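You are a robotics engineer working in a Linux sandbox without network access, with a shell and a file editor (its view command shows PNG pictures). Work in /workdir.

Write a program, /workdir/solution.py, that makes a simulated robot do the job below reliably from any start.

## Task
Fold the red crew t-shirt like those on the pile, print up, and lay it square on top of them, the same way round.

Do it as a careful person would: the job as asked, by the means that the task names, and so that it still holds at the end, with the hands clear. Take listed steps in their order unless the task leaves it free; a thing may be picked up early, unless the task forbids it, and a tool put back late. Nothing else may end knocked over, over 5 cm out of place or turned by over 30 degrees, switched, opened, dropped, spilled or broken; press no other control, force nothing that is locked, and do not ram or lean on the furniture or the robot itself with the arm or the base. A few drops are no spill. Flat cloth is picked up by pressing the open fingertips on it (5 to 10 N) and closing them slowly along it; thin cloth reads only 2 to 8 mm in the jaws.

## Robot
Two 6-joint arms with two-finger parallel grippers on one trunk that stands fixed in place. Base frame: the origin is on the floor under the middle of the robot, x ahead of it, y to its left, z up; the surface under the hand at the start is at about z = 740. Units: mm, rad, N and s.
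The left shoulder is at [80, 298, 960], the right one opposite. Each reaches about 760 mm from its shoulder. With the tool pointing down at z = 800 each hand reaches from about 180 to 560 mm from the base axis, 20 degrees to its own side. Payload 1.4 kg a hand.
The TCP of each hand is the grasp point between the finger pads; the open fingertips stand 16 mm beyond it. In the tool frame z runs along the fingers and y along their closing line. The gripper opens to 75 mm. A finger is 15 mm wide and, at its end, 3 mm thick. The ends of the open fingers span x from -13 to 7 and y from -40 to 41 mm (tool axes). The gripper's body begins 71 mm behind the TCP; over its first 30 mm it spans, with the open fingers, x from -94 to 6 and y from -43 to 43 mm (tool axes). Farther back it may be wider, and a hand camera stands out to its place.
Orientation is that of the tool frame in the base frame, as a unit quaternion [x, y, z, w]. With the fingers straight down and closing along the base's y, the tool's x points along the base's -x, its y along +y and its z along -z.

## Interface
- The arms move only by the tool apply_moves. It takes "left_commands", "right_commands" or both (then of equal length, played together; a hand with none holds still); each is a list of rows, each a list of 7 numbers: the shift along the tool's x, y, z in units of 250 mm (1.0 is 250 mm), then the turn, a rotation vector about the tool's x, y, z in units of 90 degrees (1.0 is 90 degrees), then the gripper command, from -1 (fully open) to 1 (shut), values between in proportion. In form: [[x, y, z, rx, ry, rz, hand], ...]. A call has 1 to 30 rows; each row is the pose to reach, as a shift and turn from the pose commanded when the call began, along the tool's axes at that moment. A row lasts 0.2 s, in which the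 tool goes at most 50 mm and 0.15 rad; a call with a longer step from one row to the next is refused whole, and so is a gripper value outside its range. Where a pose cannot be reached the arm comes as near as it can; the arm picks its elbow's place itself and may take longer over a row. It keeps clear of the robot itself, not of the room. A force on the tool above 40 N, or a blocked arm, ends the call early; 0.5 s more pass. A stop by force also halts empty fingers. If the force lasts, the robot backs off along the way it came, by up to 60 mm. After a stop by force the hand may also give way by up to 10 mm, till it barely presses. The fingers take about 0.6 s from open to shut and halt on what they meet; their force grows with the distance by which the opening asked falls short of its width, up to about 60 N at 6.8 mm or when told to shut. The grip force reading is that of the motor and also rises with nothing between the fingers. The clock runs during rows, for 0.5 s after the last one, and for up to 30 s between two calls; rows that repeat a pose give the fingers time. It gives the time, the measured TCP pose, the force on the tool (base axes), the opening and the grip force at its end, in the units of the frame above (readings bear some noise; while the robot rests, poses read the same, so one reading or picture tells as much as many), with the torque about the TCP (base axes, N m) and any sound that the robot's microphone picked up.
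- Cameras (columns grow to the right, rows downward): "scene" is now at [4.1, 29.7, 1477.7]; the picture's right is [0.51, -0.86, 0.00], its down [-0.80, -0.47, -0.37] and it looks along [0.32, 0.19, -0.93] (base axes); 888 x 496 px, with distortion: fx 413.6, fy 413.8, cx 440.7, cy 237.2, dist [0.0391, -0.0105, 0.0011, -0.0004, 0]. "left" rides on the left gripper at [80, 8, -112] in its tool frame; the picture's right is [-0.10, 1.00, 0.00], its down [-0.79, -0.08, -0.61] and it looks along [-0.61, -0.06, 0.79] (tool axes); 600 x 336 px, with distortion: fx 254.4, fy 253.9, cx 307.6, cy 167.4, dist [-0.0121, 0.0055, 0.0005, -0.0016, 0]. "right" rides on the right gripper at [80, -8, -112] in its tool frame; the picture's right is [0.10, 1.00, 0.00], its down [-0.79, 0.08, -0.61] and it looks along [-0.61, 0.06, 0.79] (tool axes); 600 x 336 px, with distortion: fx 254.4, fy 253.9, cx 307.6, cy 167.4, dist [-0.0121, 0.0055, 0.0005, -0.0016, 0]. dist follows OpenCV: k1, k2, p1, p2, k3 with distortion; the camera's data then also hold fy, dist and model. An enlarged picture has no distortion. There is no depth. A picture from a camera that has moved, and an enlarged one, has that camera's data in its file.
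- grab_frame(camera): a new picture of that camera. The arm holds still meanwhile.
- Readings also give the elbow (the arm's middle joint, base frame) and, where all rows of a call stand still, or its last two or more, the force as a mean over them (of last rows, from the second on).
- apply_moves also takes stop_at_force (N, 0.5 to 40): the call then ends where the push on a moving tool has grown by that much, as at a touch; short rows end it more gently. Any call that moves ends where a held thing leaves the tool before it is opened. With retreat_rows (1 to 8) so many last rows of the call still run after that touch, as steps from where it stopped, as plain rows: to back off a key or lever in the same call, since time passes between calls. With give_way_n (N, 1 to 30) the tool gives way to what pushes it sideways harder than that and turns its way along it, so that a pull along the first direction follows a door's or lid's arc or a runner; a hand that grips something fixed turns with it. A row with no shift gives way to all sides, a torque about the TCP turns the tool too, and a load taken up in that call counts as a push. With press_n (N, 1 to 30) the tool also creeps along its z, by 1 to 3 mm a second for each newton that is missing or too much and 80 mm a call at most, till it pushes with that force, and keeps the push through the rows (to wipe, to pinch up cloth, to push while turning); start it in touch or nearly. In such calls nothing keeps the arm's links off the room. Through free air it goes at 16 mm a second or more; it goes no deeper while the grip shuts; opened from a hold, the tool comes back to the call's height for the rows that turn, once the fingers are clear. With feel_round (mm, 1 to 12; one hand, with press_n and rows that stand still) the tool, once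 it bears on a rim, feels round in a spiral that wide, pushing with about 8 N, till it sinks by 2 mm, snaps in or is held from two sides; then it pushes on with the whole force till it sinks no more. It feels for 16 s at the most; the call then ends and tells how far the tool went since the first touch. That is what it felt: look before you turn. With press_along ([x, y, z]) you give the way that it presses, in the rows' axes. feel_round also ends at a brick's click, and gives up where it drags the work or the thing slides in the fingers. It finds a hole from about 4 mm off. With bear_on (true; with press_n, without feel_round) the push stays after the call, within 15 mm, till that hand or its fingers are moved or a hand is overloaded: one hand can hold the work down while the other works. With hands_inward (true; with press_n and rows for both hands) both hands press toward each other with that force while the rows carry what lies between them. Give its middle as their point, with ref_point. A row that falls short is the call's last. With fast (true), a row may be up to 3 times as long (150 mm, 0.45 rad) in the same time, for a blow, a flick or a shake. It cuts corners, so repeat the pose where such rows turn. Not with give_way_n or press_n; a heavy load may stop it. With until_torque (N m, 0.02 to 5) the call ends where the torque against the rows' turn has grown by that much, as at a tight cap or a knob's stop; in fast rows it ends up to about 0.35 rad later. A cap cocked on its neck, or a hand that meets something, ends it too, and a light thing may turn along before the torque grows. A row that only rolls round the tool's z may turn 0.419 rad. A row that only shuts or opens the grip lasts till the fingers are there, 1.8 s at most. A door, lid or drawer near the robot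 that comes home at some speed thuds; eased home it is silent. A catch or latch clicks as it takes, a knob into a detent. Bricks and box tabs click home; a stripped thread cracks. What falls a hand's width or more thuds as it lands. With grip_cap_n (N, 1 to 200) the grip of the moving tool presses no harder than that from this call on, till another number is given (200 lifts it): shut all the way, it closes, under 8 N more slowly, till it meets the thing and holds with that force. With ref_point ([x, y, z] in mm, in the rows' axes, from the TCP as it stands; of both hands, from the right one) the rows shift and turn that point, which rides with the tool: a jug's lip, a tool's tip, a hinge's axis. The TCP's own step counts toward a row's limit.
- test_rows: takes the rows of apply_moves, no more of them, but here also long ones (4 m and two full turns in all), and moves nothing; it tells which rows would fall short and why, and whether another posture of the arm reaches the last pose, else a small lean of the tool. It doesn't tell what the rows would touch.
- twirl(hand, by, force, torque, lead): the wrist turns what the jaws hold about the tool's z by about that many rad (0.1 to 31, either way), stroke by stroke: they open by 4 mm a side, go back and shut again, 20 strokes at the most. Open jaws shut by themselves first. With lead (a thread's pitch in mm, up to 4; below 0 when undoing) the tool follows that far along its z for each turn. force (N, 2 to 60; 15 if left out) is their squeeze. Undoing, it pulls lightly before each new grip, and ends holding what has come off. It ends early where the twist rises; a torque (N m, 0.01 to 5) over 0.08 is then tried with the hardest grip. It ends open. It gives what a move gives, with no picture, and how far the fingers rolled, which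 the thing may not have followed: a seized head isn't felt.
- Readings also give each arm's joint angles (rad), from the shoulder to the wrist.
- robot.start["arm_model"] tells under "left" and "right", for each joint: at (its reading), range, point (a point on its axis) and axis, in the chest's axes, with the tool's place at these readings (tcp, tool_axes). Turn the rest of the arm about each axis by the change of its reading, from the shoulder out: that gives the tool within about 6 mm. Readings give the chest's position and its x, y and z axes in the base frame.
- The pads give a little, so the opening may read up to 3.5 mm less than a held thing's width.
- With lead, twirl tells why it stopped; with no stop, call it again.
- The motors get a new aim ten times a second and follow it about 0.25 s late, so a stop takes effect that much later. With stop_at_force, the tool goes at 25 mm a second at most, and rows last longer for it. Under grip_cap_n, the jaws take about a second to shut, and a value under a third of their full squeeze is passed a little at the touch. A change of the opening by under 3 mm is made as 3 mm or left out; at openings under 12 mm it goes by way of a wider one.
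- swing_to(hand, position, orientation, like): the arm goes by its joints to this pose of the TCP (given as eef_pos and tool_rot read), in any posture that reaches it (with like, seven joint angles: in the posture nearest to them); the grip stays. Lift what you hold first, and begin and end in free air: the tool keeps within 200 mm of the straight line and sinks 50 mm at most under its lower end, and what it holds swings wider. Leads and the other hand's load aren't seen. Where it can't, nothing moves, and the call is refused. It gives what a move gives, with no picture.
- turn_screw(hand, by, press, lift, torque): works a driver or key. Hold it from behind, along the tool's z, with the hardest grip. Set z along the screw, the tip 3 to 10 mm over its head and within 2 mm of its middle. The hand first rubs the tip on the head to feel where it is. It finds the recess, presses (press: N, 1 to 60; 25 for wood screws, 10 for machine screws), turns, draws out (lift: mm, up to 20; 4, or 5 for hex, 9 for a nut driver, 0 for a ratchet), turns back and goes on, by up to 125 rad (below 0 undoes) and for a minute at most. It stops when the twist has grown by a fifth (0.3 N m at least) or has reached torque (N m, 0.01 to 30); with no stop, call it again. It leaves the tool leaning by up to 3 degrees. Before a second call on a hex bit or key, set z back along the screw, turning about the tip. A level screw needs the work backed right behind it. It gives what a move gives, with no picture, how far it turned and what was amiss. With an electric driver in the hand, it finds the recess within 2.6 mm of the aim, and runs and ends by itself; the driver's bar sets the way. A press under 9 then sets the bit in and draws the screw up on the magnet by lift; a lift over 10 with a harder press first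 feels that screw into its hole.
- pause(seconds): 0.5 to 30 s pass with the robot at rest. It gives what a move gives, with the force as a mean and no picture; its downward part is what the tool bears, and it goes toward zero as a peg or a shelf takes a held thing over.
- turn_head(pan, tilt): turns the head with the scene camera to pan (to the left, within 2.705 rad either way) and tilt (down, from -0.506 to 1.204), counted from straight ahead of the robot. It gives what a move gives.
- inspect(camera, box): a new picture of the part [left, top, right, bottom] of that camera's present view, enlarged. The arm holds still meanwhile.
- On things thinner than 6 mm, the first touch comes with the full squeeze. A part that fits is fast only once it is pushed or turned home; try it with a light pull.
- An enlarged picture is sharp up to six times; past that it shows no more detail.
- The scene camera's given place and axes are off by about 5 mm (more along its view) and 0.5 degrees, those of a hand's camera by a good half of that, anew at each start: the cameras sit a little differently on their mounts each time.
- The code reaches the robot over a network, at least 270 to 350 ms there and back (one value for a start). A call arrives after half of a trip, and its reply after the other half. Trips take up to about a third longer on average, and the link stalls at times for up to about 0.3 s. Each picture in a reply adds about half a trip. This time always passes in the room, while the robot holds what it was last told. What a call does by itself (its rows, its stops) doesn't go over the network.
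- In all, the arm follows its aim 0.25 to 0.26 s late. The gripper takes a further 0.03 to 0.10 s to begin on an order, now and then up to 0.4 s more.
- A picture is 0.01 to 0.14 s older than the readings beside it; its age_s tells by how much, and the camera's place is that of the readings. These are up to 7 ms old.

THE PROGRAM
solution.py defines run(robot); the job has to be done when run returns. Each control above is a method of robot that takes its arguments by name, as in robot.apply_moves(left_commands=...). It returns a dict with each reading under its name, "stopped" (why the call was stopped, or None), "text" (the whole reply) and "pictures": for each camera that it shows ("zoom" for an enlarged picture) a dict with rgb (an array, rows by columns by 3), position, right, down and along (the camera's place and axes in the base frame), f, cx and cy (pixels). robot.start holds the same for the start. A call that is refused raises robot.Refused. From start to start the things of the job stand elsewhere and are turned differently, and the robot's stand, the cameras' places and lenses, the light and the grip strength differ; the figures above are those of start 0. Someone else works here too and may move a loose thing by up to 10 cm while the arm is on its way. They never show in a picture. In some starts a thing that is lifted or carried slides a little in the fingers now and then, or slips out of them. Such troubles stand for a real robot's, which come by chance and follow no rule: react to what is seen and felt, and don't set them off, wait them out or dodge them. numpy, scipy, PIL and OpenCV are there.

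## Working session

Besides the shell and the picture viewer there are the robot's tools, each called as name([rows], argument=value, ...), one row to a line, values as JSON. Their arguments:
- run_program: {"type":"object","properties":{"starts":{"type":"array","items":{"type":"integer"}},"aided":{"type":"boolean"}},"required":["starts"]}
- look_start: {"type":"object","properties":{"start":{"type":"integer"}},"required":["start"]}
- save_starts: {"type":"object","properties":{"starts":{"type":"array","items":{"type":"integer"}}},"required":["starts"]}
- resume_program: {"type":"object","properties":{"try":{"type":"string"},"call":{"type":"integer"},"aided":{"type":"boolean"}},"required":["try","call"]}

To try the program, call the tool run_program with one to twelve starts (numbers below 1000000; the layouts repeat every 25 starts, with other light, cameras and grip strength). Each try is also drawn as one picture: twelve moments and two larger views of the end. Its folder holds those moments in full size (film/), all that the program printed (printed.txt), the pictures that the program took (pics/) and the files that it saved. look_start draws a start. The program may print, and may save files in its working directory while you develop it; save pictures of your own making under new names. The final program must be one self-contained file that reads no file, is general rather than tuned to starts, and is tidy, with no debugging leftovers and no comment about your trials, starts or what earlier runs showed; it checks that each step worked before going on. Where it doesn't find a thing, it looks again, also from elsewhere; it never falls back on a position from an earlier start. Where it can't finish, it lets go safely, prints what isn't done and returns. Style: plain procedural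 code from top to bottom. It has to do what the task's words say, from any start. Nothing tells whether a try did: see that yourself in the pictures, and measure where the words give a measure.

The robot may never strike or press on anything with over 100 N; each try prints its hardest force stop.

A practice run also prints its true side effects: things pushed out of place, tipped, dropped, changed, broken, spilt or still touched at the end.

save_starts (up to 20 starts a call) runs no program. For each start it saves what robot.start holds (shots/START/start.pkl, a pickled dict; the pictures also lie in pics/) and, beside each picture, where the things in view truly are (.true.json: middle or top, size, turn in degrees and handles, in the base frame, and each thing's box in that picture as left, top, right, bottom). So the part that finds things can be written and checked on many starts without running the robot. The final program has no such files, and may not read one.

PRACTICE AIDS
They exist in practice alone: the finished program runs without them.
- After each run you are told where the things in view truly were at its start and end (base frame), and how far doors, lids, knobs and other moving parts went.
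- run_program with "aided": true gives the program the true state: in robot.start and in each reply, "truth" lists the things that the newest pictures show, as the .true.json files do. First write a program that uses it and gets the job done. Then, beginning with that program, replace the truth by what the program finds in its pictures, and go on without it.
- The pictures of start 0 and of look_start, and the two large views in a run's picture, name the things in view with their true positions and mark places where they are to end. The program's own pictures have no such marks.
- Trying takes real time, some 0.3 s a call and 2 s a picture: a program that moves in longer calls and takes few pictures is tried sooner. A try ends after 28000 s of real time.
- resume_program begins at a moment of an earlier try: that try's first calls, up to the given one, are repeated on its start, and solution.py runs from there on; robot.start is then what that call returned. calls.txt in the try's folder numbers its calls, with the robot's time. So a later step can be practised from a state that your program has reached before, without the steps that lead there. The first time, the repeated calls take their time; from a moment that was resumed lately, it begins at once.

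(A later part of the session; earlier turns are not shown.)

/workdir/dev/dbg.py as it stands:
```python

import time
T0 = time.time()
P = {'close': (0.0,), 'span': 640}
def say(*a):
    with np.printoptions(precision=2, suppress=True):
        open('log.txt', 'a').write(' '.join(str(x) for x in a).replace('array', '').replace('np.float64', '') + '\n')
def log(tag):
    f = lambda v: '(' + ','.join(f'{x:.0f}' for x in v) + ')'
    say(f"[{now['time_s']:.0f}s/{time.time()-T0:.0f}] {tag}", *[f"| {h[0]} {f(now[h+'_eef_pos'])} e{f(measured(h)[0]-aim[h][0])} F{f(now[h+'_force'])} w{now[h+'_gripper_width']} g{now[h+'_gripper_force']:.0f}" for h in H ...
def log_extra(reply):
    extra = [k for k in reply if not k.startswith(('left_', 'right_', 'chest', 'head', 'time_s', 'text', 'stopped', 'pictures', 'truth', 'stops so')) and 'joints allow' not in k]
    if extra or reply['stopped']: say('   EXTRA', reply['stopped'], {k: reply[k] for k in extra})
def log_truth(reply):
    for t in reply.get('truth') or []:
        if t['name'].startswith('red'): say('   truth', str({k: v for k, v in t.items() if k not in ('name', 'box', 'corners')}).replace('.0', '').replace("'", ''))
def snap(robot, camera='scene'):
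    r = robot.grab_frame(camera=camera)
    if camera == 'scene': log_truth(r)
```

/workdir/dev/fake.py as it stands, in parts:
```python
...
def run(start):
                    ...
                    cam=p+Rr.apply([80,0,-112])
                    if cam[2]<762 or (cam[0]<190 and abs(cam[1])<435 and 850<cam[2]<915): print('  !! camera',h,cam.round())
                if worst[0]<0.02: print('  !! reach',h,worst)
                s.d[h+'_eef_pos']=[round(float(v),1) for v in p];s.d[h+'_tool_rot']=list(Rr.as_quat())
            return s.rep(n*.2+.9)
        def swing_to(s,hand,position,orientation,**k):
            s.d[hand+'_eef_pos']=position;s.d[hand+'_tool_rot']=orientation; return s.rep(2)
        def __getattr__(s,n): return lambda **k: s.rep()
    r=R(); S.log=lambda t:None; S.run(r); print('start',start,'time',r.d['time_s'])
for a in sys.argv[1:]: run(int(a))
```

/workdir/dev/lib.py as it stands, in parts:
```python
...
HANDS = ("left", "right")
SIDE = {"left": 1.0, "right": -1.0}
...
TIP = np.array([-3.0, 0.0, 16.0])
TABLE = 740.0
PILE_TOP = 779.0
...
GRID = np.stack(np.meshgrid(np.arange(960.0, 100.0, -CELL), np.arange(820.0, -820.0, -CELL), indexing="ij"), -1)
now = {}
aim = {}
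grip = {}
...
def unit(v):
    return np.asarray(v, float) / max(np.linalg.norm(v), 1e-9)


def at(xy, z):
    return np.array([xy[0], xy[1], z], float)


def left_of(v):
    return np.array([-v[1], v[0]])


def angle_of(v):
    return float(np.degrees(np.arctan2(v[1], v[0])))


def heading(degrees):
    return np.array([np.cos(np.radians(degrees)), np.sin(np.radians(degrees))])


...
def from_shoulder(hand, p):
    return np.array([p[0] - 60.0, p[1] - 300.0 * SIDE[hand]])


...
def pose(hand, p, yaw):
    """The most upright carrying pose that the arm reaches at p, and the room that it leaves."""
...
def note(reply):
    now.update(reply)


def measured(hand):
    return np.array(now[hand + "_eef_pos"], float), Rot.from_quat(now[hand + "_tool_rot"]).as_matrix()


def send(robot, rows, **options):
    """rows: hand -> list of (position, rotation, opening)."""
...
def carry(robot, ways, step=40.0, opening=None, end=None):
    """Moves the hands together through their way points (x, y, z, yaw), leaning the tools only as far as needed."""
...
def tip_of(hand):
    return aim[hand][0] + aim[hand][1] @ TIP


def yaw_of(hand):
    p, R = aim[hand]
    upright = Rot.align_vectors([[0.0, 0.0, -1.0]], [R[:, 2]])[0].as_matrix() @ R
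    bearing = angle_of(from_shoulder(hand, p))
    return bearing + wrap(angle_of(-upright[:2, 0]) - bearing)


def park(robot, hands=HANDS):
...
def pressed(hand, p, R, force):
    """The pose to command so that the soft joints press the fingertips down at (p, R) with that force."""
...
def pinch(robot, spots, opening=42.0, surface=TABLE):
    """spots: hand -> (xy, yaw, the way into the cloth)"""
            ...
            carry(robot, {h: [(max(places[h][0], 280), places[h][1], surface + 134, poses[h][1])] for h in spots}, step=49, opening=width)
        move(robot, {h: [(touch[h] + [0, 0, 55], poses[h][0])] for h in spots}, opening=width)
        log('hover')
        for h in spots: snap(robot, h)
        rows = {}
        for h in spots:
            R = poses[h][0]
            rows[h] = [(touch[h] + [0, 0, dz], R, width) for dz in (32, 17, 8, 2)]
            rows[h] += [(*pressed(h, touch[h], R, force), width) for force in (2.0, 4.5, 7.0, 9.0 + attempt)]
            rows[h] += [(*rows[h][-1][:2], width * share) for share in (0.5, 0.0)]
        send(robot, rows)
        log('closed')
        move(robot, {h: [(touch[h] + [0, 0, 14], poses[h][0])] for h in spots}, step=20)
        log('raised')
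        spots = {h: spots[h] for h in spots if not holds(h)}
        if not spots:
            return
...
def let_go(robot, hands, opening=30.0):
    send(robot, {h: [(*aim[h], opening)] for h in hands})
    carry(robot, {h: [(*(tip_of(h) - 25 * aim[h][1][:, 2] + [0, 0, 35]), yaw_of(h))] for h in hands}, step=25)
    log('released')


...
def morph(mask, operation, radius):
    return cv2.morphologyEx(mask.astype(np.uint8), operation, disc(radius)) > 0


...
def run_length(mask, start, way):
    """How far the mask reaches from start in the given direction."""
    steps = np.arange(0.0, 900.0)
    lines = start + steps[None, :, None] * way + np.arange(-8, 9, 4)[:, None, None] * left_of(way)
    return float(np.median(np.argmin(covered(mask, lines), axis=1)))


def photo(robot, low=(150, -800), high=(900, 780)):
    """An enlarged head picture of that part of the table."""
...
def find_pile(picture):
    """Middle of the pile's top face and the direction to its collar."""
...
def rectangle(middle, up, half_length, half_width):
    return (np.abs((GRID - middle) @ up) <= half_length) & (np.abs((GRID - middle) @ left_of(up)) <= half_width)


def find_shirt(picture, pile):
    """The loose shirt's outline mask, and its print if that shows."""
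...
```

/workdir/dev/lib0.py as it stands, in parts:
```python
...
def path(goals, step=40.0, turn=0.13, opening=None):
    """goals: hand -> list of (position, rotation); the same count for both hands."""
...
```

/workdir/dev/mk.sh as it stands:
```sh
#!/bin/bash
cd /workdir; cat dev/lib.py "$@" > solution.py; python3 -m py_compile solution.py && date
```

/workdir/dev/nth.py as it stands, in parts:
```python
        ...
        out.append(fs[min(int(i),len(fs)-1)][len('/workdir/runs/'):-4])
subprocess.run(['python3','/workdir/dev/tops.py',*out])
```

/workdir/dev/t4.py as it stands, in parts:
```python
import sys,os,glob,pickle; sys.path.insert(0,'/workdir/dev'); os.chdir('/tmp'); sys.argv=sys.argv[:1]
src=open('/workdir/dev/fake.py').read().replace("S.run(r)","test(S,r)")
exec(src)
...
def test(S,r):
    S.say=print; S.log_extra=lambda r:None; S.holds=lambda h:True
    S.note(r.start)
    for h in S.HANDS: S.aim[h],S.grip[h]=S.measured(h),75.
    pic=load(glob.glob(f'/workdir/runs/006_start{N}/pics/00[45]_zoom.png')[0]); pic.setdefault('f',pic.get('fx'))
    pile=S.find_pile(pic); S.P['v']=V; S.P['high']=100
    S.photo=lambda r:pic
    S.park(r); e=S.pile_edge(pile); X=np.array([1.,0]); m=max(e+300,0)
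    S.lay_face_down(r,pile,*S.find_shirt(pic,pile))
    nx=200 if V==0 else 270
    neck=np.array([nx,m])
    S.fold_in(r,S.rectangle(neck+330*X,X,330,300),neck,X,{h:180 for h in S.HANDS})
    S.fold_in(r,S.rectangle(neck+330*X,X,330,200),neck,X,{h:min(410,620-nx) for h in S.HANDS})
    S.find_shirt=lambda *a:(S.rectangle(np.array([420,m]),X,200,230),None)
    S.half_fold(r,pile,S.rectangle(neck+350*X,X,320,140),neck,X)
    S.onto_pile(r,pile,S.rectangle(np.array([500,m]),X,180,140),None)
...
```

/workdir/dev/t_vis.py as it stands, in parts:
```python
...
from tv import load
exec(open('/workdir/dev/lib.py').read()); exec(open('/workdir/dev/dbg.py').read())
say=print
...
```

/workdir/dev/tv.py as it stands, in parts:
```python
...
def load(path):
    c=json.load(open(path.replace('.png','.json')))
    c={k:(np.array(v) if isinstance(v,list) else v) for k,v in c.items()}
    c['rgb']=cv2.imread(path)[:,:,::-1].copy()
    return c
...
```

View /tmp/b.png

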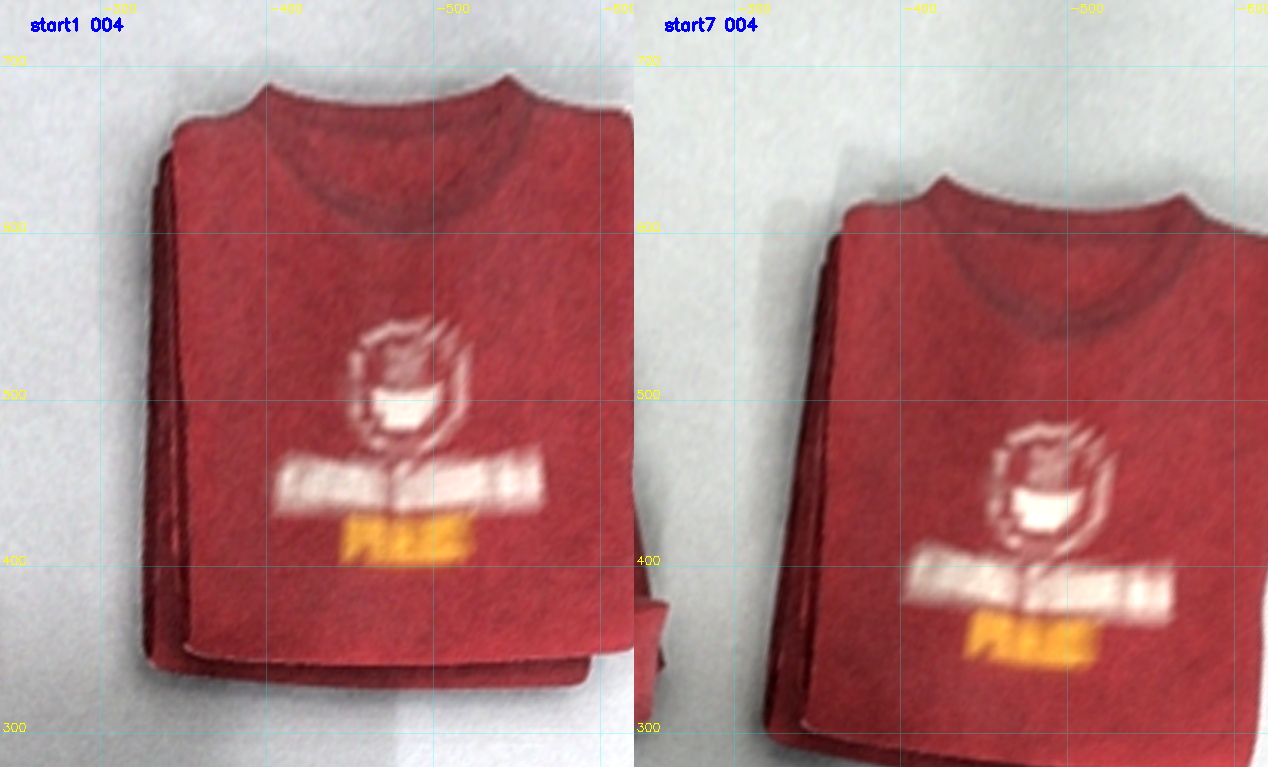

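View /tmp/a.png

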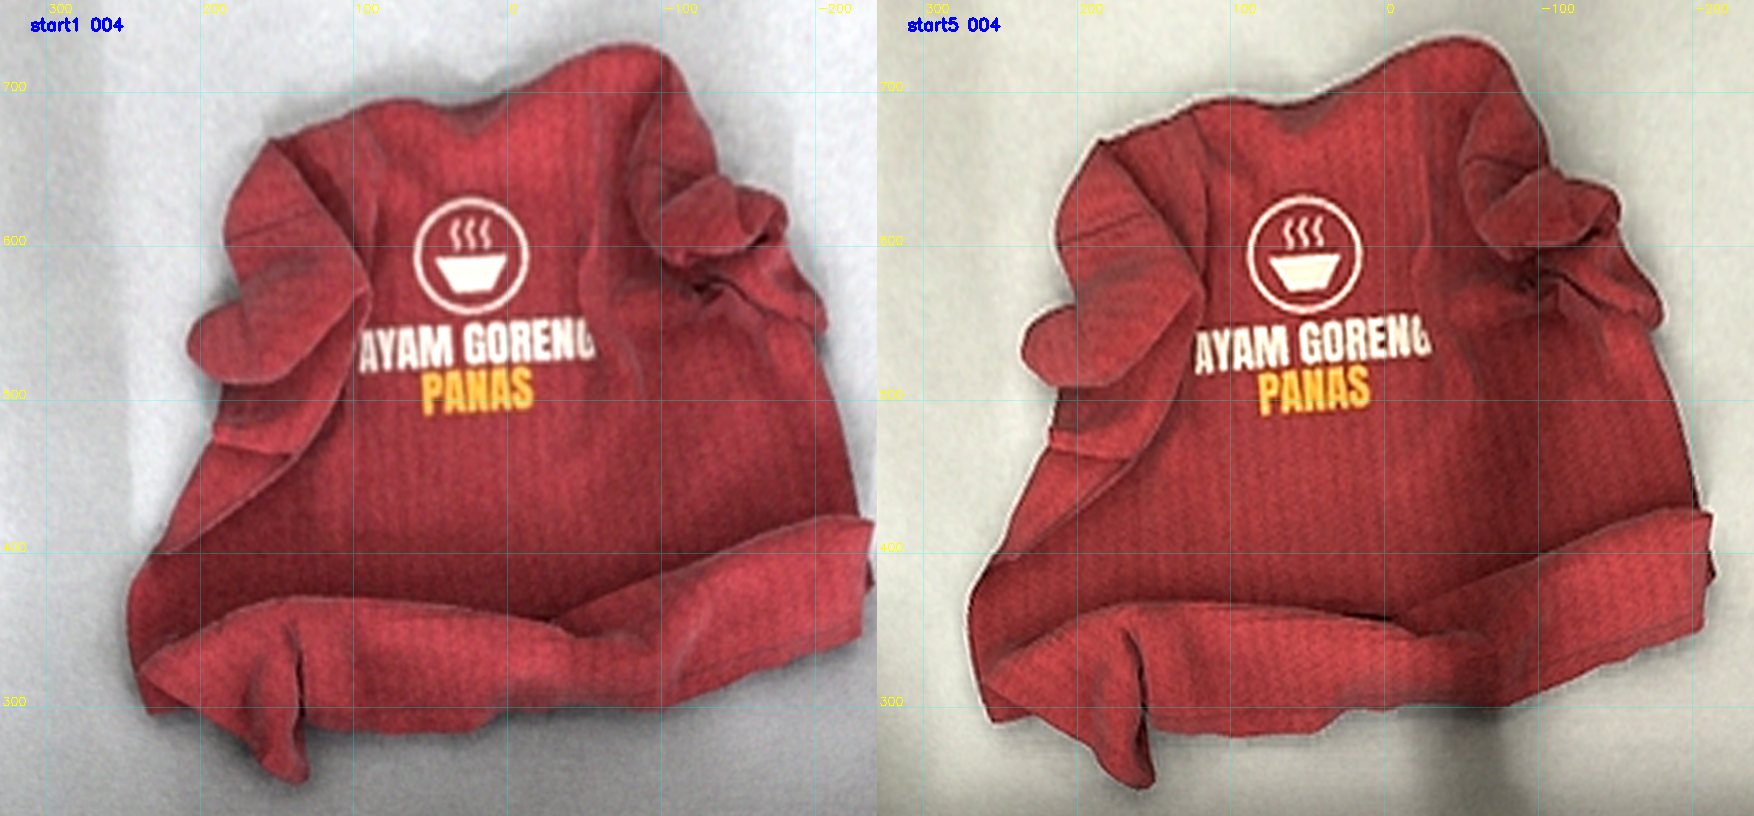

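```bash
cd /workdir; for s in 0 1 3 4; do echo == $s; grep -A9 -m1 "closed" runs/007_start$s/log.txt | cut -c1-170; done; echo; grep -h "closed" runs/006_start{0,1,2,3}/log.txt | cut -c1-170; sed -n '/^def pinch(/,/^def let_go/p' dev/lib3.py; ls runs/003_start0; grep -n "closed\|press" runs/003_start0/printed.txt runs/005_start0/*.txt | cut -c1-220 | head -20
```

```text
== 0
[22s/321] closed | l (254,274,759) e(0,-2,4) F(-0,0,0) w4.7 g11 | r (380,-76,764) e(12,8,19) F(1,1,7) w4.4 g13
[24s/355] raised | l (261,273,777) e(-1,-2,3) F(0,-0,-1) w4.7 g11 | r (379,-76,776) e(-1,-1,0) F(0,-0,-2) w4.2 g10
[29s/468] carry | l (427,348,1435) e(2,-6,-5) F(3,-1,4) w4.7 g10 | r (426,-96,1436) e(-1,6,-5) F(-1,1,-3) w3.9 g10
   truth {centre: [449, 192, 1145], top_z: 1471, own_corners: [[442, 340, 1413], [446, -75, 1425], [433, -48, 897], [410, 415, 971]], lies_open: 0.1, neck: [461, 239, 840
[35s/622] carry | l (771,342,918) e(-3,-12,-6) F(-12,-2,-1) w4.7 g10 | r (768,-88,924) e(-6,12,0) F(-11,-3,-0) w3.9 g9
   truth {centre: [574, 187, 780], top_z: 944, own_corners: [[772, 333, 890], [789, -79, 898], [357, -95, 744], [518, 404, 741]], lies_open: 0.69, neck: [291, 223, 744]}
[38s/707] carry | l (660,340,789) e(0,-15,1) F(8,0,-0) w4.7 g10 | r (662,-87,795) e(1,12,7) F(-8,-3,1) w3.9 g9
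   truth {centre: [558, 185, 750], top_z: 806, own_corners: [[645, 330, 764], [669, -84, 764], [357, -96, 744], [519, 404, 741]], lies_open: 0.66, neck: [292, 224, 745]}
[42s/797] carry | l (648,349,845) e(1,-5,1) F(9,1,-0) w29.6 g0 | r (649,-101,846) e(1,2,3) F(9,3,-0) w29.9 g0
[42s/797] released | l (648,349,845) e(1,-5,1) F(9,1,-0) w29.6 g0 | r (649,-101,846) e(1,2,3) F(9,3,-0) w29.9 g0
== 1
[21s/276] closed | l (266,147,756) e(7,-4,4) F(-0,-0,2) w4.8 g12 | r (351,-212,760) e(14,4,9) F(1,0,5) w4.6 g11
[22s/314] raised | l (266,145,773) e(-2,2,-1) F(0,1,-1) w4.8 g12 | r (346,-214,773) e(-2,-2,-1) F(1,-0,-1) w4.1 g8
[27s/488] carry | l (422,216,1434) e(-3,-11,-7) F(2,-5,6) w4.6 g9 | r (427,-217,1433) e(2,14,-10) F(1,4,3) w3.8 g8
   truth {centre: [453, 38, 1139], top_z: 1454, own_corners: [[443, 201, 1406], [436, -206, 1445], [444, -198, 918], [427, 272, 937]], lies_open: 0.1, neck: [455, 44, 830
[33s/617] carry | l (770,213,916) e(-4,-13,-8) F(-3,-2,0) w4.3 g9 | r (772,-214,920) e(-4,15,-6) F(-9,-0,-1) w3.6 g6
   truth {centre: [566, 44, 778], top_z: 932, own_corners: [[779, 201, 881], [786, -206, 915], [388, -204, 749], [388, 303, 757]], lies_open: 0.72, neck: [270, 59, 742]}
[36s/705] carry | l (659,214,787) e(-1,-11,-1) F(2,-1,-0) w4.3 g9 | r (666,-216,796) e(4,13,7) F(1,2,-0) w2.4 g58
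   truth {centre: [552, 44, 749], top_z: 801, own_corners: [[650, 205, 757], [677, -209, 778], [387, -204, 749], [388, 303, 757]], lies_open: 0.69, neck: [270, 59, 742]}
[44s/891] carry | l (647,223,844) e(0,-3,-0) F(8,-1,-0) w30.5 g0 | r (652,-227,847) e(1,3,1) F(7,2,0) w30.5 g0
[44s/891] released | l (647,223,844) e(0,-3,-0) F(8,-1,-0) w30.5 g0 | r (652,-227,847) e(1,3,1) F(7,2,0) w30.5 g0
== 3
[22s/308] closed | l (231,139,760) e(3,-4,7) F(-0,0,2) w5.0 g12 | r (320,-216,759) e(11,3,7) F(-1,0,5) w3.4 g9
[23s/340] raised | l (229,136,775) e(-1,1,1) F(1,1,-2) w4.9 g12 | r (319,-217,774) e(-1,0,-0) F(2,2,-1) w3.4 g9
[28s/468] carry | l (424,227,1430) e(-0,-13,-11) F(3,-2,5) w4.6 g10 | r (426,-198,1433) e(0,20,-9) F(1,4,4) w3.4 g9
   truth {centre: [434, 84, 1171], top_z: 1488, own_corners: [[431, 210, 1432], [424, -187, 1421], [444, -144, 918], [385, 273, 998]], lies_open: 0.1, neck: [419, 142, 86
[35s/622] carry | l (749,219,897) e(-6,-10,1) F(-8,-1,-1) w4.5 g10 | r (750,-195,894) e(-7,11,-4) F(-9,-1,-0) w3.2 g8
   truth {centre: [550, 80, 780], top_z: 941, own_corners: [[756, 206, 879], [743, -190, 877], [327, -137, 756], [392, 273, 760]], lies_open: 0.63, neck: [279, 131, 743]}
[37s/703] carry | l (731,83,797) e(1,2,5) F(-11,3,1) w4.3 g9 | r (720,-61,798) e(-2,-2,5) F(8,4,-2) w3.2 g8
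   truth {centre: [552, 77, 753], top_z: 845, own_corners: [[736, 70, 783], [714, -57, 777], [327, -137, 756], [393, 273, 760]], lies_open: 0.63, neck: [279, 131, 743]}
[45s/867] carry | l (713,88,843) e(3,0,1) F(-8,3,0) w30.4 g0 | r (705,-67,842) e(1,-1,-2) F(-4,-1,-0) w30.2 g0
[45s/867] released | l (713,88,843) e(3,0,1) F(-8,3,0) w30.4 g0 | r (705,-67,842) e(1,-1,-2) F(-4,-1,-0) w30.2 g0
== 4
[22s/252] closed | l (220,281,764) e(-0,-6,8) F(0,-1,3) w4.7 g58 | r (280,-75,761) e(9,10,11) F(0,0,5) w4.3 g11
[23s/283] raised | l (220,281,775) e(1,-2,2) F(-2,-2,0) w4.5 g58 | r (278,-77,773) e(-2,0,-2) F(-0,-1,-0) w4.3 g10
[28s/404] carry | l (428,304,1430) e(3,-15,-10) F(1,-2,2) w4.3 g58 | r (426,-113,1429) e(-0,24,-12) F(1,3,2) w4.3 g11
   truth {centre: [442, 171, 1180], top_z: 1486, own_corners: [[450, 295, 1420], [439, -102, 1432], [447, -35, 922], [406, 367, 1016]], lies_open: 0.11, neck: [469, 244, 
[36s/583] carry | l (772,299,917) e(-2,-21,-7) F(-11,-3,0) w4.3 g58 | r (767,-112,918) e(-8,23,-6) F(-8,0,-0) w4.0 g9
   truth {centre: [597, 171, 792], top_z: 964, own_corners: [[794, 293, 892], [781, -107, 909], [378, -49, 749], [510, 380, 741]], lies_open: 0.61, neck: [312, 238, 742]}
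[39s/670] carry | l (661,298,792) e(1,-22,5) F(9,-2,-1) w4.3 g58 | r (665,-114,796) e(3,20,9) F(2,3,-1) w4.0 g9
   truth {centre: [580, 169, 754], top_z: 825, own_corners: [[668, 293, 752], [672, -112, 775], [378, -49, 748], [512, 381, 741]], lies_open: 0.59, neck: [313, 238, 742]}
[42s/757] carry | l (649,316,843) e(1,-3,-1) F(-6,-1,-0) w30.2 g0 | r (648,-132,842) e(-1,5,-2) F(-6,-2,-1) w29.9 g0
[42s/757] released | l (649,316,843) e(1,-3,-1) F(-6,-1,-0) w30.2 g0 | r (648,-132,842) e(-1,5,-2) F(-6,-2,-1) w29.9 g0

[17s/97] closed | l (325,355,756) e(4,-8,13) F(0,0,9) w4.4 g36 | r (410,-65,764) e(4,11,20) F(-1,1,7) w4.4 g60
[18s/155] closed | l (337,219,756) e(6,-7,13) F(0,-1,8) w3.8 g16 | r (386,-203,764) e(6,13,20) F(0,1,10) w4.3 g58
[49s/455] closed | l (641,171,765) e(7,-4,17) F(-6,1,4) w3.1 g39 | r (662,-102,762) e(3,6,14) F(0,-0,0) w0.0 g43
[74s/623] closed | l (256,157,757) e(-1,-7,14) F(1,1,11) w3.4 g48 | r (657,-99,1138) e(-3,3,8) F(2,1,0) w0.0 g43
[15s/68] closed | l (295,350,757) e(-0,-9,14) F(-1,-1,16) w3.8 g59 | r (310,-72,764) e(10,17,20) F(-1,1,10) w4.7 g59
[14s/89] closed | l (296,204,757) e(7,-13,14) F(-3,-0,11) w3.4 g50 | r (355,-205,762) e(5,14,18) F(0,2,12) w7.1 g27
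[41s/372] closed | l (607,174,756) e(0,-5,9) F(2,-0,1) w2.8 g31 | r (642,-104,758) e(4,-2,10) F(-6,-2,2) w2.0 g51
[67s/615] closed | l (309,-73,760) e(1,-3,15) F(0,0,6) w2.0 g50 | r (660,-105,1128) e(-0,-3,-2) F(0,-0,-1) w2.0 g49
[97s/772] closed | l (517,382,755) e(3,5,10) F(-1,0,2) w0.0 g29 | r (529,-197,758) e(1,2,12) F(-1,-1,2) w2.8 g49
[127s/904] closed | l (623,111,754) e(6,-3,7) F(-1,-1,-0) w0.1 g0 | r (237,57,763) e(-3,1,18) F(-1,-2,6) w4.1 g10
def pinch(robot, spots, opening=36.0, surface=TABLE):
    """spots: hand -> (xy, yaw)"""
    poses = {h: pinch_pose(h, *spots[h], surface) for h in spots}
    say('pinch', {h: (spots[h][0].round(), round(spots[h][1]), poses[h] and (round(poses[h][1]), round(np.degrees(np.arccos(-poses[h][0][2, 2] * .999999))))) for h in spots})
    if any(p is None for p in poses.values()):
        raise Failed("a place to pinch is out of reach")
    carry(robot, {h: [(max(xy[0], 280), xy[1], surface + 150, poses[h][1])] for h, (xy, _) in spots.items()}, step=49, opening=opening)
    move(robot, {h: [(at(xy, surface + 75), poses[h][0])] for h, (xy, _) in spots.items()})
    log('hover')
    for h in spots: snap(robot, h)
    rows = {}
    for h, (xy, _) in spots.items():
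        out = from_shoulder(h, xy)
        stretch = (np.linalg.norm(out) / 620.0) ** 2
        touch = surface + 18.0 + 6.0 * stretch
        rows[h] = [(at(xy - unit(out) * 0.4 * stretch * max(-dz, 0), touch + dz), poses[h][0], opening) for dz in (35, 20, 10, 4, -2, -9, -16)]
        rows[h] += [(*rows[h][-1][:2], opening * share) for share in P['close']]
    send(robot, rows)
    log('closed')


def let_go(robot, hands, opening=30.0):
calls.txt
film
film.png
pics
printed.txt
solution.py
runs/003_start0/printed.txt:6:[9s/34] pressed  | l [250.4, 275.4, 760.1] F[2.5, 0.7, 5.4] w49.9 g0.0 | r [390.4, -63.2, 765.1] F[-0.1, -0.3, 4.8] w49.9 g0.1 
runs/003_start0/printed.txt:32:[18s/123] closed  | l [240.1, 277.6, 759.5] F[2.1, -0.1, 9.2] w5.2 g12.2 | r [388.7, -53.4, 763.6] F[-0.1, 1.1, 9.3] w6.5 g25.0 
runs/005_start0/printed.txt:2:[12s/39] closed  | l [99.8, 561.3, 999.5] F[-0.1, -1.3, -1.7] w74.9 g0.0 | r [265.4, 293.5, 773.5] F[0.1, -0.7, 5.3] w2.1 g33.2 
runs/005_start0/printed.txt:6:[28s/169] closed  | l [504.1, 348.2, 768.3] F[-1.4, -0.4, -0.2] w0.0 g0.0 | r [352.0, 60.3, 862.8] F[-0.9, -1.1, -0.5] w2.1 g33.4 
```

```bash
cd /workdir; python3 - <<'E'
import pickle
m={}
for s in list(range(20))+list(range(25,200,25)):
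    d=pickle.load(open(f'shots/{s}/start.pkl','rb'))
    p=d['pictures']['scene']
    m[(round(p['f'],1),round(p['cx'],1))]=s
print(len(m))
open('dev/dbg.py','a').write(f"STARTS = {m}\ndef which(robot):\n    p = robot.start['pictures']['scene']\n    return STARTS.get((round(p['f'], 1), round(p['cx'], 1)), -1)\n")
E
python3 - <<'E'
import re
s=open('/workdir/dev/lib.py').read()
old=s[s.index("            rows[h] += [(*pressed(h, touch[h], R, force), width)"):s.index("        log('closed')")]
new='''            rows[h] += [(*pressed(h, touch[h], R, force), width) for force in (2.0, 4.0, 6.0, 7.5 + 1.5 * attempt)]
            p, R = rows[h][-1][:2]
            if P['c'] == 0:
                rows[h] += [(p, R, width * share) for share in (0.5, 0.0)]
            elif P['c'] == 1:
                rows[h] += [(p, R, 0.0)]
            else:
                rows[h] += [(p + [0, 0, 0.7 * (k + 1)], R, width * share) for k, share in enumerate((1.0, 0.8, 0.6, 0.4, 0.2, 0.0, 0.0, 0.0))]
        send(robot, rows, **({'grip_cap_n': 45} if P['c'] == 1 else {}))
'''
s=s.replace(old,new).replace("        for h in spots: snap(robot, h)\n","")
open('/workdir/dev/lib.py','w').write(s)
E
cat > dev/e5.py <<'E'

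HALF = 138.0

def turned(v, degrees):
    return heading(degrees)[0] * v + heading(degrees)[1] * left_of(v)

def pile_edge(pile):
    return max((pile[0] + a * 190 * pile[1] + 150 * left_of(pile[1]))[1] for a in (-1, 1))

def shake(robot, way):
    rows = {h: [(aim[h][0] + k * np.array(way, float), aim[h][1], grip[h]) for k in (1, 1, -1, -1, 1, 1, -1, -1, 0, 0, 0, 0)] for h in HANDS}
    send(robot, rows, fast=True)

def hang_and_lay(robot, middle, span, drop, yaw, near):
    ways = {}
    for h in HANDS:
        p, y = tip_of(h), middle + SIDE[h] * span / 2
        ways[h] = [(max(p[0] + 20, 290), p[1], TABLE + 90, yaw_of(h)), (540, y, TABLE + drop - 60, yaw), (640, y, TABLE + drop + 60, yaw),
                   (700, y, TABLE + drop + 40, yaw), (680, y, TABLE + drop - 10, yaw), (480, y, TABLE + drop - 165, yaw), (near + 35, y, TABLE + max(drop - 315, 45), yaw), (near, y, TABLE + 14, yaw)]
    carry(robot, {h: w[:3] for h, w in ways.items()})
    if P['shake']:
        shake(robot, [30, 0, 0])
    snap(robot)
    carry(robot, {h: w[3:] for h, w in ways.items()}, step=32)
    let_go(robot, HANDS)
    park(robot)

def shake_top(robot, pile, shirt, mark):
    emblem, up = mark
    points = GRID[morph(shirt, cv2.MORPH_OPEN, 10)]
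    spots = {}
    out = -left_of(up)
    corner = points[np.argmax(points @ (out - 0.5 * up))]
    inner = corner + 28 * up - 60 * out
    spots['right'] = inner + (run_length(shirt, inner, out) - 16) * out, angle_of(up), -out
    inner = emblem - 255 * up
    spots['left'] = inner - (run_length(shirt, inner, -out) - 14) * out, angle_of(up), out
    pinch(robot, spots, opening=46)
    hang_and_lay(robot, max(pile_edge(pile) + 290, 60), 425, 440, 0, 235)

def half_fold(robot, pile, shirt, mark, stations):
    emblem, up = mark
    spots = {}
    for h, station in zip(HANDS, stations):
        out = SIDE[h] * left_of(up)
        inner = emblem - station * up
        reach = run_length(shirt, inner, out)
        say('waist', h, reach)
        spots[h] = inner + (reach - 14) * out, angle_of(up) + P['yaw'], -out
    pinch(robot, spots, opening=36)
    hang_and_lay(robot, 160, 455 if P['yaw'] else 430, 355, P['yaw'], 275)

def side_folds(robot, pile, shirt, mark):
    emblem, up = mark
    right = -left_of(up)
    chest = emblem + HALF * right
    say('panel', mark, 'waist', [run_length(shirt, emblem + s * right, -up) for s in (-138, 0, 138)], 'top', [run_length(shirt, emblem + s * right, up) for s in (-138, -78, 0, 78, 138)],
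        'sides', [(run_length(shirt, emblem + s * up, -right), run_length(shirt, emblem + s * up, right)) for s in (-140, -50, 50)])
    low = run_length(shirt, chest, -up)
    high = min(run_length(shirt, chest, up), 483 - 2 * low)
    a, b = -(low - 18), high - P['inset']
    pinch(robot, {'left': (chest + a * up, angle_of(up), up), 'right': (chest + b * up, angle_of(up), -up)}, opening=P['open'])
    middle, along, surface = np.array([465.0, 40.0]), heading(-60), TABLE
    across = -left_of(along)
    ways = {}
    for h, s in (('left', a - 5), ('right', b + 5)):
        p = tip_of(h)
        spot = lambda lateral, z: (*(middle + s * along + lateral * across), surface + z, angle_of(along))
        ways[h] = [(*(chest + s * up - 50 * right), TABLE + 110, yaw_of(h)), (*(emblem + s * heading(-30) + [40, 0]), TABLE + 330, -30), spot(60, 520),
                   spot(75, 470), spot(-HALF - P['over'], 265), spot(-HALF, 240), spot(HALF - 60, 60), spot(HALF - 12, 18)]
    carry(robot, {h: w[:3] for h, w in ways.items()}, step=32)
    snap(robot)
    carry(robot, {h: w[3:5] for h, w in ways.items()}, step=28)
    snap(robot)
    carry(robot, {h: w[5:] for h, w in ways.items()}, step=25)
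    snap(robot)
    let_go(robot, HANDS)
    park(robot)

def slide(robot, middle, up, goal, turn):
    """Pushes the pile along one arc, so that its middle gets to the goal and it turns by so many degrees."""
    push = turned(unit(goal - middle), -turn / 2)
    length = np.linalg.norm(goal - middle) / np.sinc(turn / 360)
    normal, depth, half = max(((up, 186, 143), (-up, 186, 143), (left_of(up), 143, 186), (-left_of(up), 143, 186)), key=lambda side: side[0] @ push)
    lever = P['gyr'] ** 2 * np.radians(turn) / length
    offset = (-lever - depth * (left_of(normal) @ push)) / (normal @ push)
    say('slide', middle, angle_of(up), goal, turn, 'offset', offset, 'angle', angle_of(push) - angle_of(normal))
    arm = np.clip(offset, 55 - half, half - 55) * left_of(normal) - (depth + 8) * normal
    shares = np.linspace(0, 1, 6)
    track = [(middle + length * s * np.sinc(s * turn / 360) * turned(push, s * turn / 2) + turned(arm, s * turn), angle_of(normal) + s * turn) for s in shares]
    track = [(track[0][0] - 35 * normal, track[0][1]), *track, (track[-1][0] - 25 * turned(normal, turn), track[-1][1])]
    options = []
    for hand in HANDS:
        for flip in (-360, -180, 0, 180, 360):
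            poses = [pose(hand, at(xy, TABLE + 8), yaw + flip) for xy, yaw in track]
            tilt = [abs(R[2, 1]) for R, _ in poses]
            skew = max(abs(yaw + flip - angle_of(from_shoulder(hand, xy))) for xy, yaw in track)
            over = max(-R[:2, 2] @ heading(yaw) for (R, _), (_, yaw) in zip(poses, track))
            cost = max(tilt) + 2 * max(over, 0) + max(skew - 112, 0) / 20 + 10 * (min(room for _, room in poses) < 0.03)
            options.append((cost, hand, [(*xy, TABLE + 7 + 37 * t, yaw + flip) for (xy, yaw), t in zip(track, tilt)]))
    cost, hand, way = min(options)
    say('   push', cost, hand, np.array(way)[[0, -1]].ravel())
    carry(robot, {hand: [(*way[0][:2], TABLE + 130, way[0][3])]}, step=49, opening=75)
    carry(robot, {hand: way[:-1]}, step=18)
    carry(robot, {hand: [way[-1], (*way[-1][:2], TABLE + 130, way[-1][3])]})
    park(robot, [hand])

def test(robot, ways):
    args = {}
    for h, way in ways.items():
        p0, R0 = aim[h]
        rows = []
        for w in way:
            R = pose(h, np.array(w[:3]), w[3])[0]
            p = np.array(w[:3]) - R @ TIP
            rows.append([*(R0.T @ (p - p0) / 250.0), *(Rot.from_matrix(R0.T @ R).as_rotvec() / (np.pi / 2)), 1.0])
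        args[h + '_commands'] = rows
    try:
        return robot.test_rows(**args)['text'].replace('\n', ' ')[:420]
    except robot.Refused as e:
        return 'refused ' + str(e)

def probe(robot):
    carry(robot, {'left': [(380, 160, 1100, -45)], 'right': [(520, -130, 1100, -45)]}, opening=0)
    for phi in P['phis']:
        along = heading(phi)
        for cx in (430, 480, 540):
            for cy in (-150, -200, -250, -300, -350):
                ways = {h: [(*(np.array([cx, cy]) + s * along - l * left_of(along)), PILE_TOP + z, phi) for l, z in ((70, 480), (-145, 265), (0, 130), (130, 18))] for h, s in (('left', -170), ('right', 110))}
                say('test', phi, cx, cy, test(robot, ways))
    for phi in (0, -15):
        for y in (-100, -50, 0, 50, 100, 150):
            ways = {h: [(*(np.array([420, y]) + s * heading(phi)), TABLE + z, phi) for z in (300, 130, 5)] for h, s in (('left', -140), ('right', 140))}
            say('pick', phi, y, test(robot, ways))
    park(robot)

VARIANTS = {
    0: dict(st=(200, 155), yaw=90, shake=0, c=0, inset=22, open=40, over=5),
    2: dict(st=(200, 160), yaw=0, shake=0, c=1, inset=22, open=40, over=5),
    4: dict(st=(185, 155), yaw=90, shake=1, c=2, inset=22, open=40, over=15),
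    5: dict(st=(190, 160), yaw=0, shake=1, c=2, inset=30, open=50, over=15),
    7: dict(st=(168, 155), yaw=90, shake=1, c=1, inset=30, open=50, over=5),
    9: dict(st=(177, 177), yaw=90, shake=1, c=2, inset=22, open=40, over=5, first=1),
    11: dict(st=(177, 177), yaw=90, shake=0, c=1, inset=30, open=32, over=15, first=1),
    13: dict(st=(200, 150), yaw=90, shake=1, c=2, inset=30, open=32, over=5),
    1: dict(gyr=170, phis=(-15, -30)),
    3: dict(gyr=170, phis=(-45, -60)),
    8: dict(gyr=130, phis=(-75, -90)),
    18: dict(gyr=210, phis=()),
}

def run(robot):
    note(robot.start)
    for h in HANDS:
        aim[h], grip[h] = measured(h), 75.0
    P.update(VARIANTS[which(robot)])
    say(P)
    park(robot)
    robot.turn_head(pan=0.0, tilt=1.0)
    now['head'] = robot.grab_frame(camera='scene')['pictures']['scene']
    try:
        picture = photo(robot)
        pile = find_pile(picture)
        if 'gyr' in P:
            if P['phis']:
                probe(robot)
            home = pile[0] + 12 * pile[1], angle_of(pile[1])
            for goal, phi in ((home[0] + [10, 75], home[1] - 20), home, (home[0] + [0, 60], home[1]), home):
                slide(robot, pile[0] + 12 * pile[1], pile[1], goal, phi - angle_of(pile[1]))
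                pile = find_pile(photo(robot))
            return
        if P.get('first'):
            shake_top(robot, pile, *find_shirt(picture, pile))
            picture = photo(robot)
        half_fold(robot, pile, *find_shirt(picture, pile), P['st'])
        side_folds(robot, pile, *find_shirt(photo(robot), pile))
        photo(robot, (200, -250), (750, 350))
    except Exception as e:
        import traceback; say(traceback.format_exc()); print(repr(e))
E
sed -i "s/        if t\['name'\].startswith('red'): say/        if t['name'].startswith('red') or 'gyr' in P: say/" dev/dbg.py
dev/mk.sh dev/dbg.py dev/e5.py
cat > dev/t5.py <<'E'
import sys,os,glob,pickle; sys.path.insert(0,'/workdir/dev'); os.chdir('/tmp'); starts=[int(a) for a in sys.argv[1:]]; sys.argv=sys.argv[:1]
src=open('/workdir/dev/fake.py').read().replace("S.run(r)","test(S,r)")
exec(src)
from tv import load
def test(S,r):
    S.say=lambda *a:print(*a) if a[0] not in('test','pick','pile') else 0; S.log_extra=lambda r:None; S.holds=lambda h:True
    pic=load(glob.glob(f'/workdir/runs/006_start{N}/pics/00[45]_zoom.png')[0]); pic.setdefault('f',pic.get('fx'))
    S.photo=lambda *a:pic; X=np.array([1.,0])
    sf=S.side_folds
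    S.side_folds=lambda r,pile,*a:sf(r,pile,S.rectangle(np.array([430,160]),X,165,235),(np.array([442.,160]),X))
    S.run(r)
for N in starts:
    print('=====',N); run(N)
E
python3 dev/t5.py 0 2 9 1 3 2>&1 | cut -c1-260
```

```text
27
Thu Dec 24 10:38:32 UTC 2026
/workdir/solution.py:501: RuntimeWarning: invalid value encountered in scalar divide
  lever = P['gyr'] ** 2 * np.radians(turn) / length
numpy/linalg/_linalg.py:2431: RuntimeWarning: invalid value encountered in det
  r = _umath_linalg.det(a, signature=signature)
/workdir/solution.py:501: RuntimeWarning: invalid value encountered in scalar divide
  lever = P['gyr'] ** 2 * np.radians(turn) / length
===== 0
{'close': (0.0,), 'span': 640, 'st': (200, 155), 'yaw': 90, 'shake': 0, 'c': 0, 'inset': 22, 'open': 40, 'over': 5}
waist left 234.0
waist right 240.0
pinch {'left': (array([374., 373.]), 99, (99, 0)), 'right': (array([489., -60.]), 99, (99, 0))}
panel (array([442., 160.]), array([1., 0.])) waist [177.0, 177.0, 177.0] top [153.0, 153.0, 153.0, 153.0, 153.0] sides [(235.0, 235.0), (235.0, 235.0), (235.0, 235.0)]
pinch {'left': (array([283.,  22.]), 0, (0, 0)), 'right': (array([549.,  22.]), 0, (0, 28))}
start 0 time 63.0
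===== 2
{'close': (0.0,), 'span': 640, 'st': (200, 160), 'yaw': 0, 'shake': 0, 'c': 1, 'inset': 22, 'open': 40, 'over': 5}
waist left 234.0
waist right 240.0
pinch {'left': (array([341., 361.]), -1, (-1, 0)), 'right': (array([376., -85.]), -1, (-1, 0))}
panel (array([442., 160.]), array([1., 0.])) waist [177.0, 177.0, 177.0] top [153.0, 153.0, 153.0, 153.0, 153.0] sides [(235.0, 235.0), (235.0, 235.0), (235.0, 235.0)]
pinch {'left': (array([283.,  22.]), 0, (0, 0)), 'right': (array([549.,  22.]), 0, (0, 28))}
start 2 time 59.6
===== 9
{'close': (0.0,), 'span': 640, 'st': (177, 177), 'yaw': 90, 'shake': 1, 'c': 2, 'inset': 22, 'open': 40, 'over': 5, 'first': 1}
pinch {'right': (array([404., -70.]), -1, (-1, 0)), 'left': (array([390., 382.]), -1, (-1, 0))}
  !! reach left (np.float64(-0.05859695387517263), array([ 654.,  309., 1241.]), None)
  !! reach right (np.float64(-0.06849383734106027), array([ 654., -120., 1240.]), None)
waist left 211.0
waist right 242.0
pinch {'left': (array([467., 357.]), 89, (89, 0)), 'right': (array([459., -68.]), 89, (89, 0))}
  !! reach left (np.float64(-0.05552362777555345), array([ 657.,  382., 1164.]), None)
  !! reach right (np.float64(-0.07697752623378733), array([ 657.,  -76., 1161.]), None)
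panel (array([442., 160.]), array([1., 0.])) waist [177.0, 177.0, 177.0] top [153.0, 153.0, 153.0, 153.0, 153.0] sides [(235.0, 235.0), (235.0, 235.0), (235.0, 235.0)]
pinch {'left': (array([283.,  22.]), 0, (0, 0)), 'right': (array([549.,  22.]), 0, (0, 28))}
start 9 time 98.19999999999999
===== 1
{'close': (0.0,), 'span': 640, 'gyr': 170, 'phis': (-15, -30)}
slide [ 517.83311558 -486.27046541] -0.41504562871887885 [ 527.83311558 -411.27046541] -20.0 offset 125.76690510114484 angle 2.8204022601274517
   push 0.07518570741486649 right [ 390.72215423 -671.35454881  747.86575575  -90.41504563  348.57358007
 -532.34619935  747.         -110.41504563]
slide [ 517.83311558 -486.27046541] -0.41504562871887885 [ 517.83311558 -486.27046541] 0.0 offset nan angle 0.41504562871887885
   push nan left [          nan           nan           nan -360.41504563           nan
           nan           nan -360.41504563]
Traceback (most recent call last):
  File "/workdir/solution.py", line 585, in run
    slide(robot, pile[0] + 12 * pile[1], pile[1], goal, phi - angle_of(pile[1]))
    ~~~~~^^^^^^^^^^^^^^^^^^^^^^^^^^^^^^^^^^^^^^^^^^^^^^^^^^^^^^^^^^^^^^^^^^^^^^^
  File "/workdir/solution.py", line 519, in slide
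    carry(robot, {hand: [(*way[0][:2], TABLE + 130, way[0][3])]}, step=49, opening=75)
    ~~~~~^^^^^^^^^^^^^^^^^^^^^^^^^^^^^^^^^^^^^^^^^^^^^^^^^^^^^^^^^^^^^^^^^^^^^^^^^^^^^
  File "/workdir/solution.py", line 169, in carry
    tracks[hand] = np.vstack([way[0, :3], fine[:, :3]]) - np.array(turns) @ TIP, Rot.from_matrix(turns)
                                                                                 ~~~~~~~~~~~~~~~^^^^^^^
  File "scipy/spatial/transform/_rotation.pyx", line 1159, in scipy.spatial.transform._rotation.Rotation.from_matrix
numpy.linalg.LinAlgError: SVD did not converge

LinAlgError('SVD did not converge')
start 1 time 45.49999999999999
===== 3
{'close': (0.0,), 'span': 640, 'gyr': 170, 'phis': (-45, -60)}
slide [ 386.72091395 -482.32719153] 17.38000362434569 [ 396.72091395 -407.32719153] -20.0 offset 175.5630112987181 angle -14.974646992937124
   push 0.0 right [ 317.26140654 -698.96600807  747.          -72.61999638  257.81260459
 -577.15499135  747.          -92.61999638]
slide [ 386.72091395 -482.32719153] 17.38000362434569 [ 386.72091395 -482.32719153] 0.0 offset nan angle -17.38000362434569
   push nan left [          nan           nan           nan -342.61999638           nan
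           nan           nan -342.61999638]
Traceback (most recent call last):
  File "/workdir/solution.py", line 585, in run
    slide(robot, pile[0] + 12 * pile[1], pile[1], goal, phi - angle_of(pile[1]))
    ~~~~~^^^^^^^^^^^^^^^^^^^^^^^^^^^^^^^^^^^^^^^^^^^^^^^^^^^^^^^^^^^^^^^^^^^^^^^
  File "/workdir/solution.py", line 519, in slide
    carry(robot, {hand: [(*way[0][:2], TABLE + 130, way[0][3])]}, step=49, opening=75)
    ~~~~~^^^^^^^^^^^^^^^^^^^^^^^^^^^^^^^^^^^^^^^^^^^^^^^^^^^^^^^^^^^^^^^^^^^^^^^^^^^^^
  File "/workdir/solution.py", line 169, in carry
    tracks[hand] = np.vstack([way[0, :3], fine[:, :3]]) - np.array(turns) @ TIP, Rot.from_matrix(turns)
                                                                                 ~~~~~~~~~~~~~~~^^^^^^^
  File "scipy/spatial/transform/_rotation.pyx", line 1159, in scipy.spatial.transform._rotation.Rotation.from_matrix
numpy.linalg.LinAlgError: SVD did not converge

LinAlgError('SVD did not converge')
start 3 time 44.7
```

```bash
cd /workdir; python3 - <<'E'
s=open('dev/e5.py').read()
s=s.replace("(1, 1, -1, -1, 1, 1, -1, -1, 0, 0, 0, 0)","(1, 1, 0, 0, 1, 1, 0, 0, 0, 0, 0)").replace("shake(robot, [30, 0, 0])","shake(robot, [-55, 0, -30])")
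s=s.replace("((home[0] + [10, 75], home[1] - 20), home, (home[0] + [0, 60], home[1]), home)","((home[0] + [15, -85], home[1] + 20), (home[0] + [0, 20], home[1] - 5), (home[0] + [0, -80], home[1] - 5), home)")
open('dev/e5.py','w').write(s)
E
dev/mk.sh dev/dbg.py dev/e5.py; python3 dev/t5.py 4 5 7 11 13 8 2>&1 | grep -v "^ \+File\|^    [~a-z]" | cut -c1-200 | head -70
```

```text
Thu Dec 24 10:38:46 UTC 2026
/workdir/solution.py:501: RuntimeWarning: invalid value encountered in scalar divide
  lever = P['gyr'] ** 2 * np.radians(turn) / length
numpy/linalg/_linalg.py:2431: RuntimeWarning: invalid value encountered in det
  r = _umath_linalg.det(a, signature=signature)
===== 4
{'close': (0.0,), 'span': 640, 'st': (185, 155), 'yaw': 90, 'shake': 1, 'c': 2, 'inset': 22, 'open': 40, 'over': 15}
waist left 217.0
waist right 240.0
pinch {'left': (array([353., 349.]), 91, (91, 0)), 'right': (array([387., -79.]), 91, (91, 0))}
panel (array([442., 160.]), array([1., 0.])) waist [177.0, 177.0, 177.0] top [153.0, 153.0, 153.0, 153.0, 153.0] sides [(235.0, 235.0), (235.0, 235.0), (235.0, 235.0)]
pinch {'left': (array([283.,  22.]), 0, (0, 0)), 'right': (array([549.,  22.]), 0, (0, 28))}
start 4 time 68.5
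===== 5
{'close': (0.0,), 'span': 640, 'st': (190, 160), 'yaw': 0, 'shake': 1, 'c': 2, 'inset': 30, 'open': 50, 'over': 15}
waist left 223.0
waist right 239.0
pinch {'left': (array([391., 246.]), 5, (5, 0)), 'right': (array([ 457., -185.]), 5, (5, 0))}
panel (array([442., 160.]), array([1., 0.])) waist [177.0, 177.0, 177.0] top [153.0, 153.0, 153.0, 153.0, 153.0] sides [(235.0, 235.0), (235.0, 235.0), (235.0, 235.0)]
pinch {'left': (array([283.,  22.]), 0, (0, 0)), 'right': (array([541.,  22.]), 0, (0, 26))}
start 5 time 64.7
===== 7
{'close': (0.0,), 'span': 640, 'st': (168, 155), 'yaw': 90, 'shake': 1, 'c': 1, 'inset': 30, 'open': 50, 'over': 5}
waist left 206.0
waist right 238.0
pinch {'left': (array([401., 172.]), 92, (92, 0)), 'right': (array([ 429., -244.]), 92, (92, 0))}
panel (array([442., 160.]), array([1., 0.])) waist [177.0, 177.0, 177.0] top [153.0, 153.0, 153.0, 153.0, 153.0] sides [(235.0, 235.0), (235.0, 235.0), (235.0, 235.0)]
pinch {'left': (array([283.,  22.]), 0, (0, 0)), 'right': (array([541.,  22.]), 0, (0, 26))}
start 7 time 65.5
===== 11
{'close': (0.0,), 'span': 640, 'st': (177, 177), 'yaw': 90, 'shake': 0, 'c': 1, 'inset': 30, 'open': 32, 'over': 15, 'first': 1}
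pinch {'right': (array([ 380., -119.]), 3, (3, 0)), 'left': (array([333., 334.]), 3, (3, 0))}
waist left 211.0
waist right 244.0
pinch {'left': (array([412., 313.]), 93, (93, 0)), 'right': (array([ 437., -113.]), 93, (93, 0))}
panel (array([442., 160.]), array([1., 0.])) waist [177.0, 177.0, 177.0] top [153.0, 153.0, 153.0, 153.0, 153.0] sides [(235.0, 235.0), (235.0, 235.0), (235.0, 235.0)]
pinch {'left': (array([283.,  22.]), 0, (0, 0)), 'right': (array([541.,  22.]), 0, (0, 26))}
start 11 time 87.6
===== 13
{'close': (0.0,), 'span': 640, 'st': (200, 150), 'yaw': 90, 'shake': 1, 'c': 2, 'inset': 30, 'open': 32, 'over': 5}
waist left 234.0
waist right 239.0
pinch {'left': (array([445., 370.]), 77, (77, 0)), 'right': (array([397., -75.]), 77, (77, 0))}
panel (array([442., 160.]), array([1., 0.])) waist [177.0, 177.0, 177.0] top [153.0, 153.0, 153.0, 153.0, 153.0] sides [(235.0, 235.0), (235.0, 235.0), (235.0, 235.0)]
pinch {'left': (array([283.,  22.]), 0, (0, 0)), 'right': (array([541.,  22.]), 0, (0, 26))}
start 13 time 67.7
===== 8
{'close': (0.0,), 'span': 640, 'gyr': 130, 'phis': (-75, -90)}
slide [ 482.75102572 -518.21832794] -6.30287351727144 [ 497.75102572 -603.21832794] 20.0 offset -84.22932896677175 angle 6.3108533187127875
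   push 0.0 right [ 419.45067892 -324.09556794  747.          -96.30287352  374.24215694
 -452.16820649  747.          -76.30287352]
slide [ 482.75102572 -518.21832794] -6.30287351727144 [ 482.75102572 -498.21832794] -5.0 offset 52.450532888656355 angle 8.802873517271436
   push 0.29027764459672656 right [ 410.19767883 -697.33580407  750.80833815  -96.30287352  396.82260279
 -660.52471886  747.         -101.30287352]
slide [ 482.75102572 -518.21832794] -6.30287351727144 [ 482.75102572 -598.21832794] -5.0 offset -3.4960517760943026 angle 8.80287351727145
   push 0.0 right [ 499.69595984 -332.95880299  747.          -96.30287352  513.81795751
 -424.94666804  747.         -101.30287352]
slide [ 482.75102572 -518.21832794] -6.30287351727144 [ 482.75102572 -518.21832794] 0.0 offset nan angle 6.30287351727144
   push nan left [          nan           nan           nan -366.30287352           nan
           nan           nan -366.30287352]
Traceback (most recent call last):
numpy.linalg.LinAlgError: SVD did not converge

LinAlgError('SVD did not converge')
start 8 time 68.10000000000002
```

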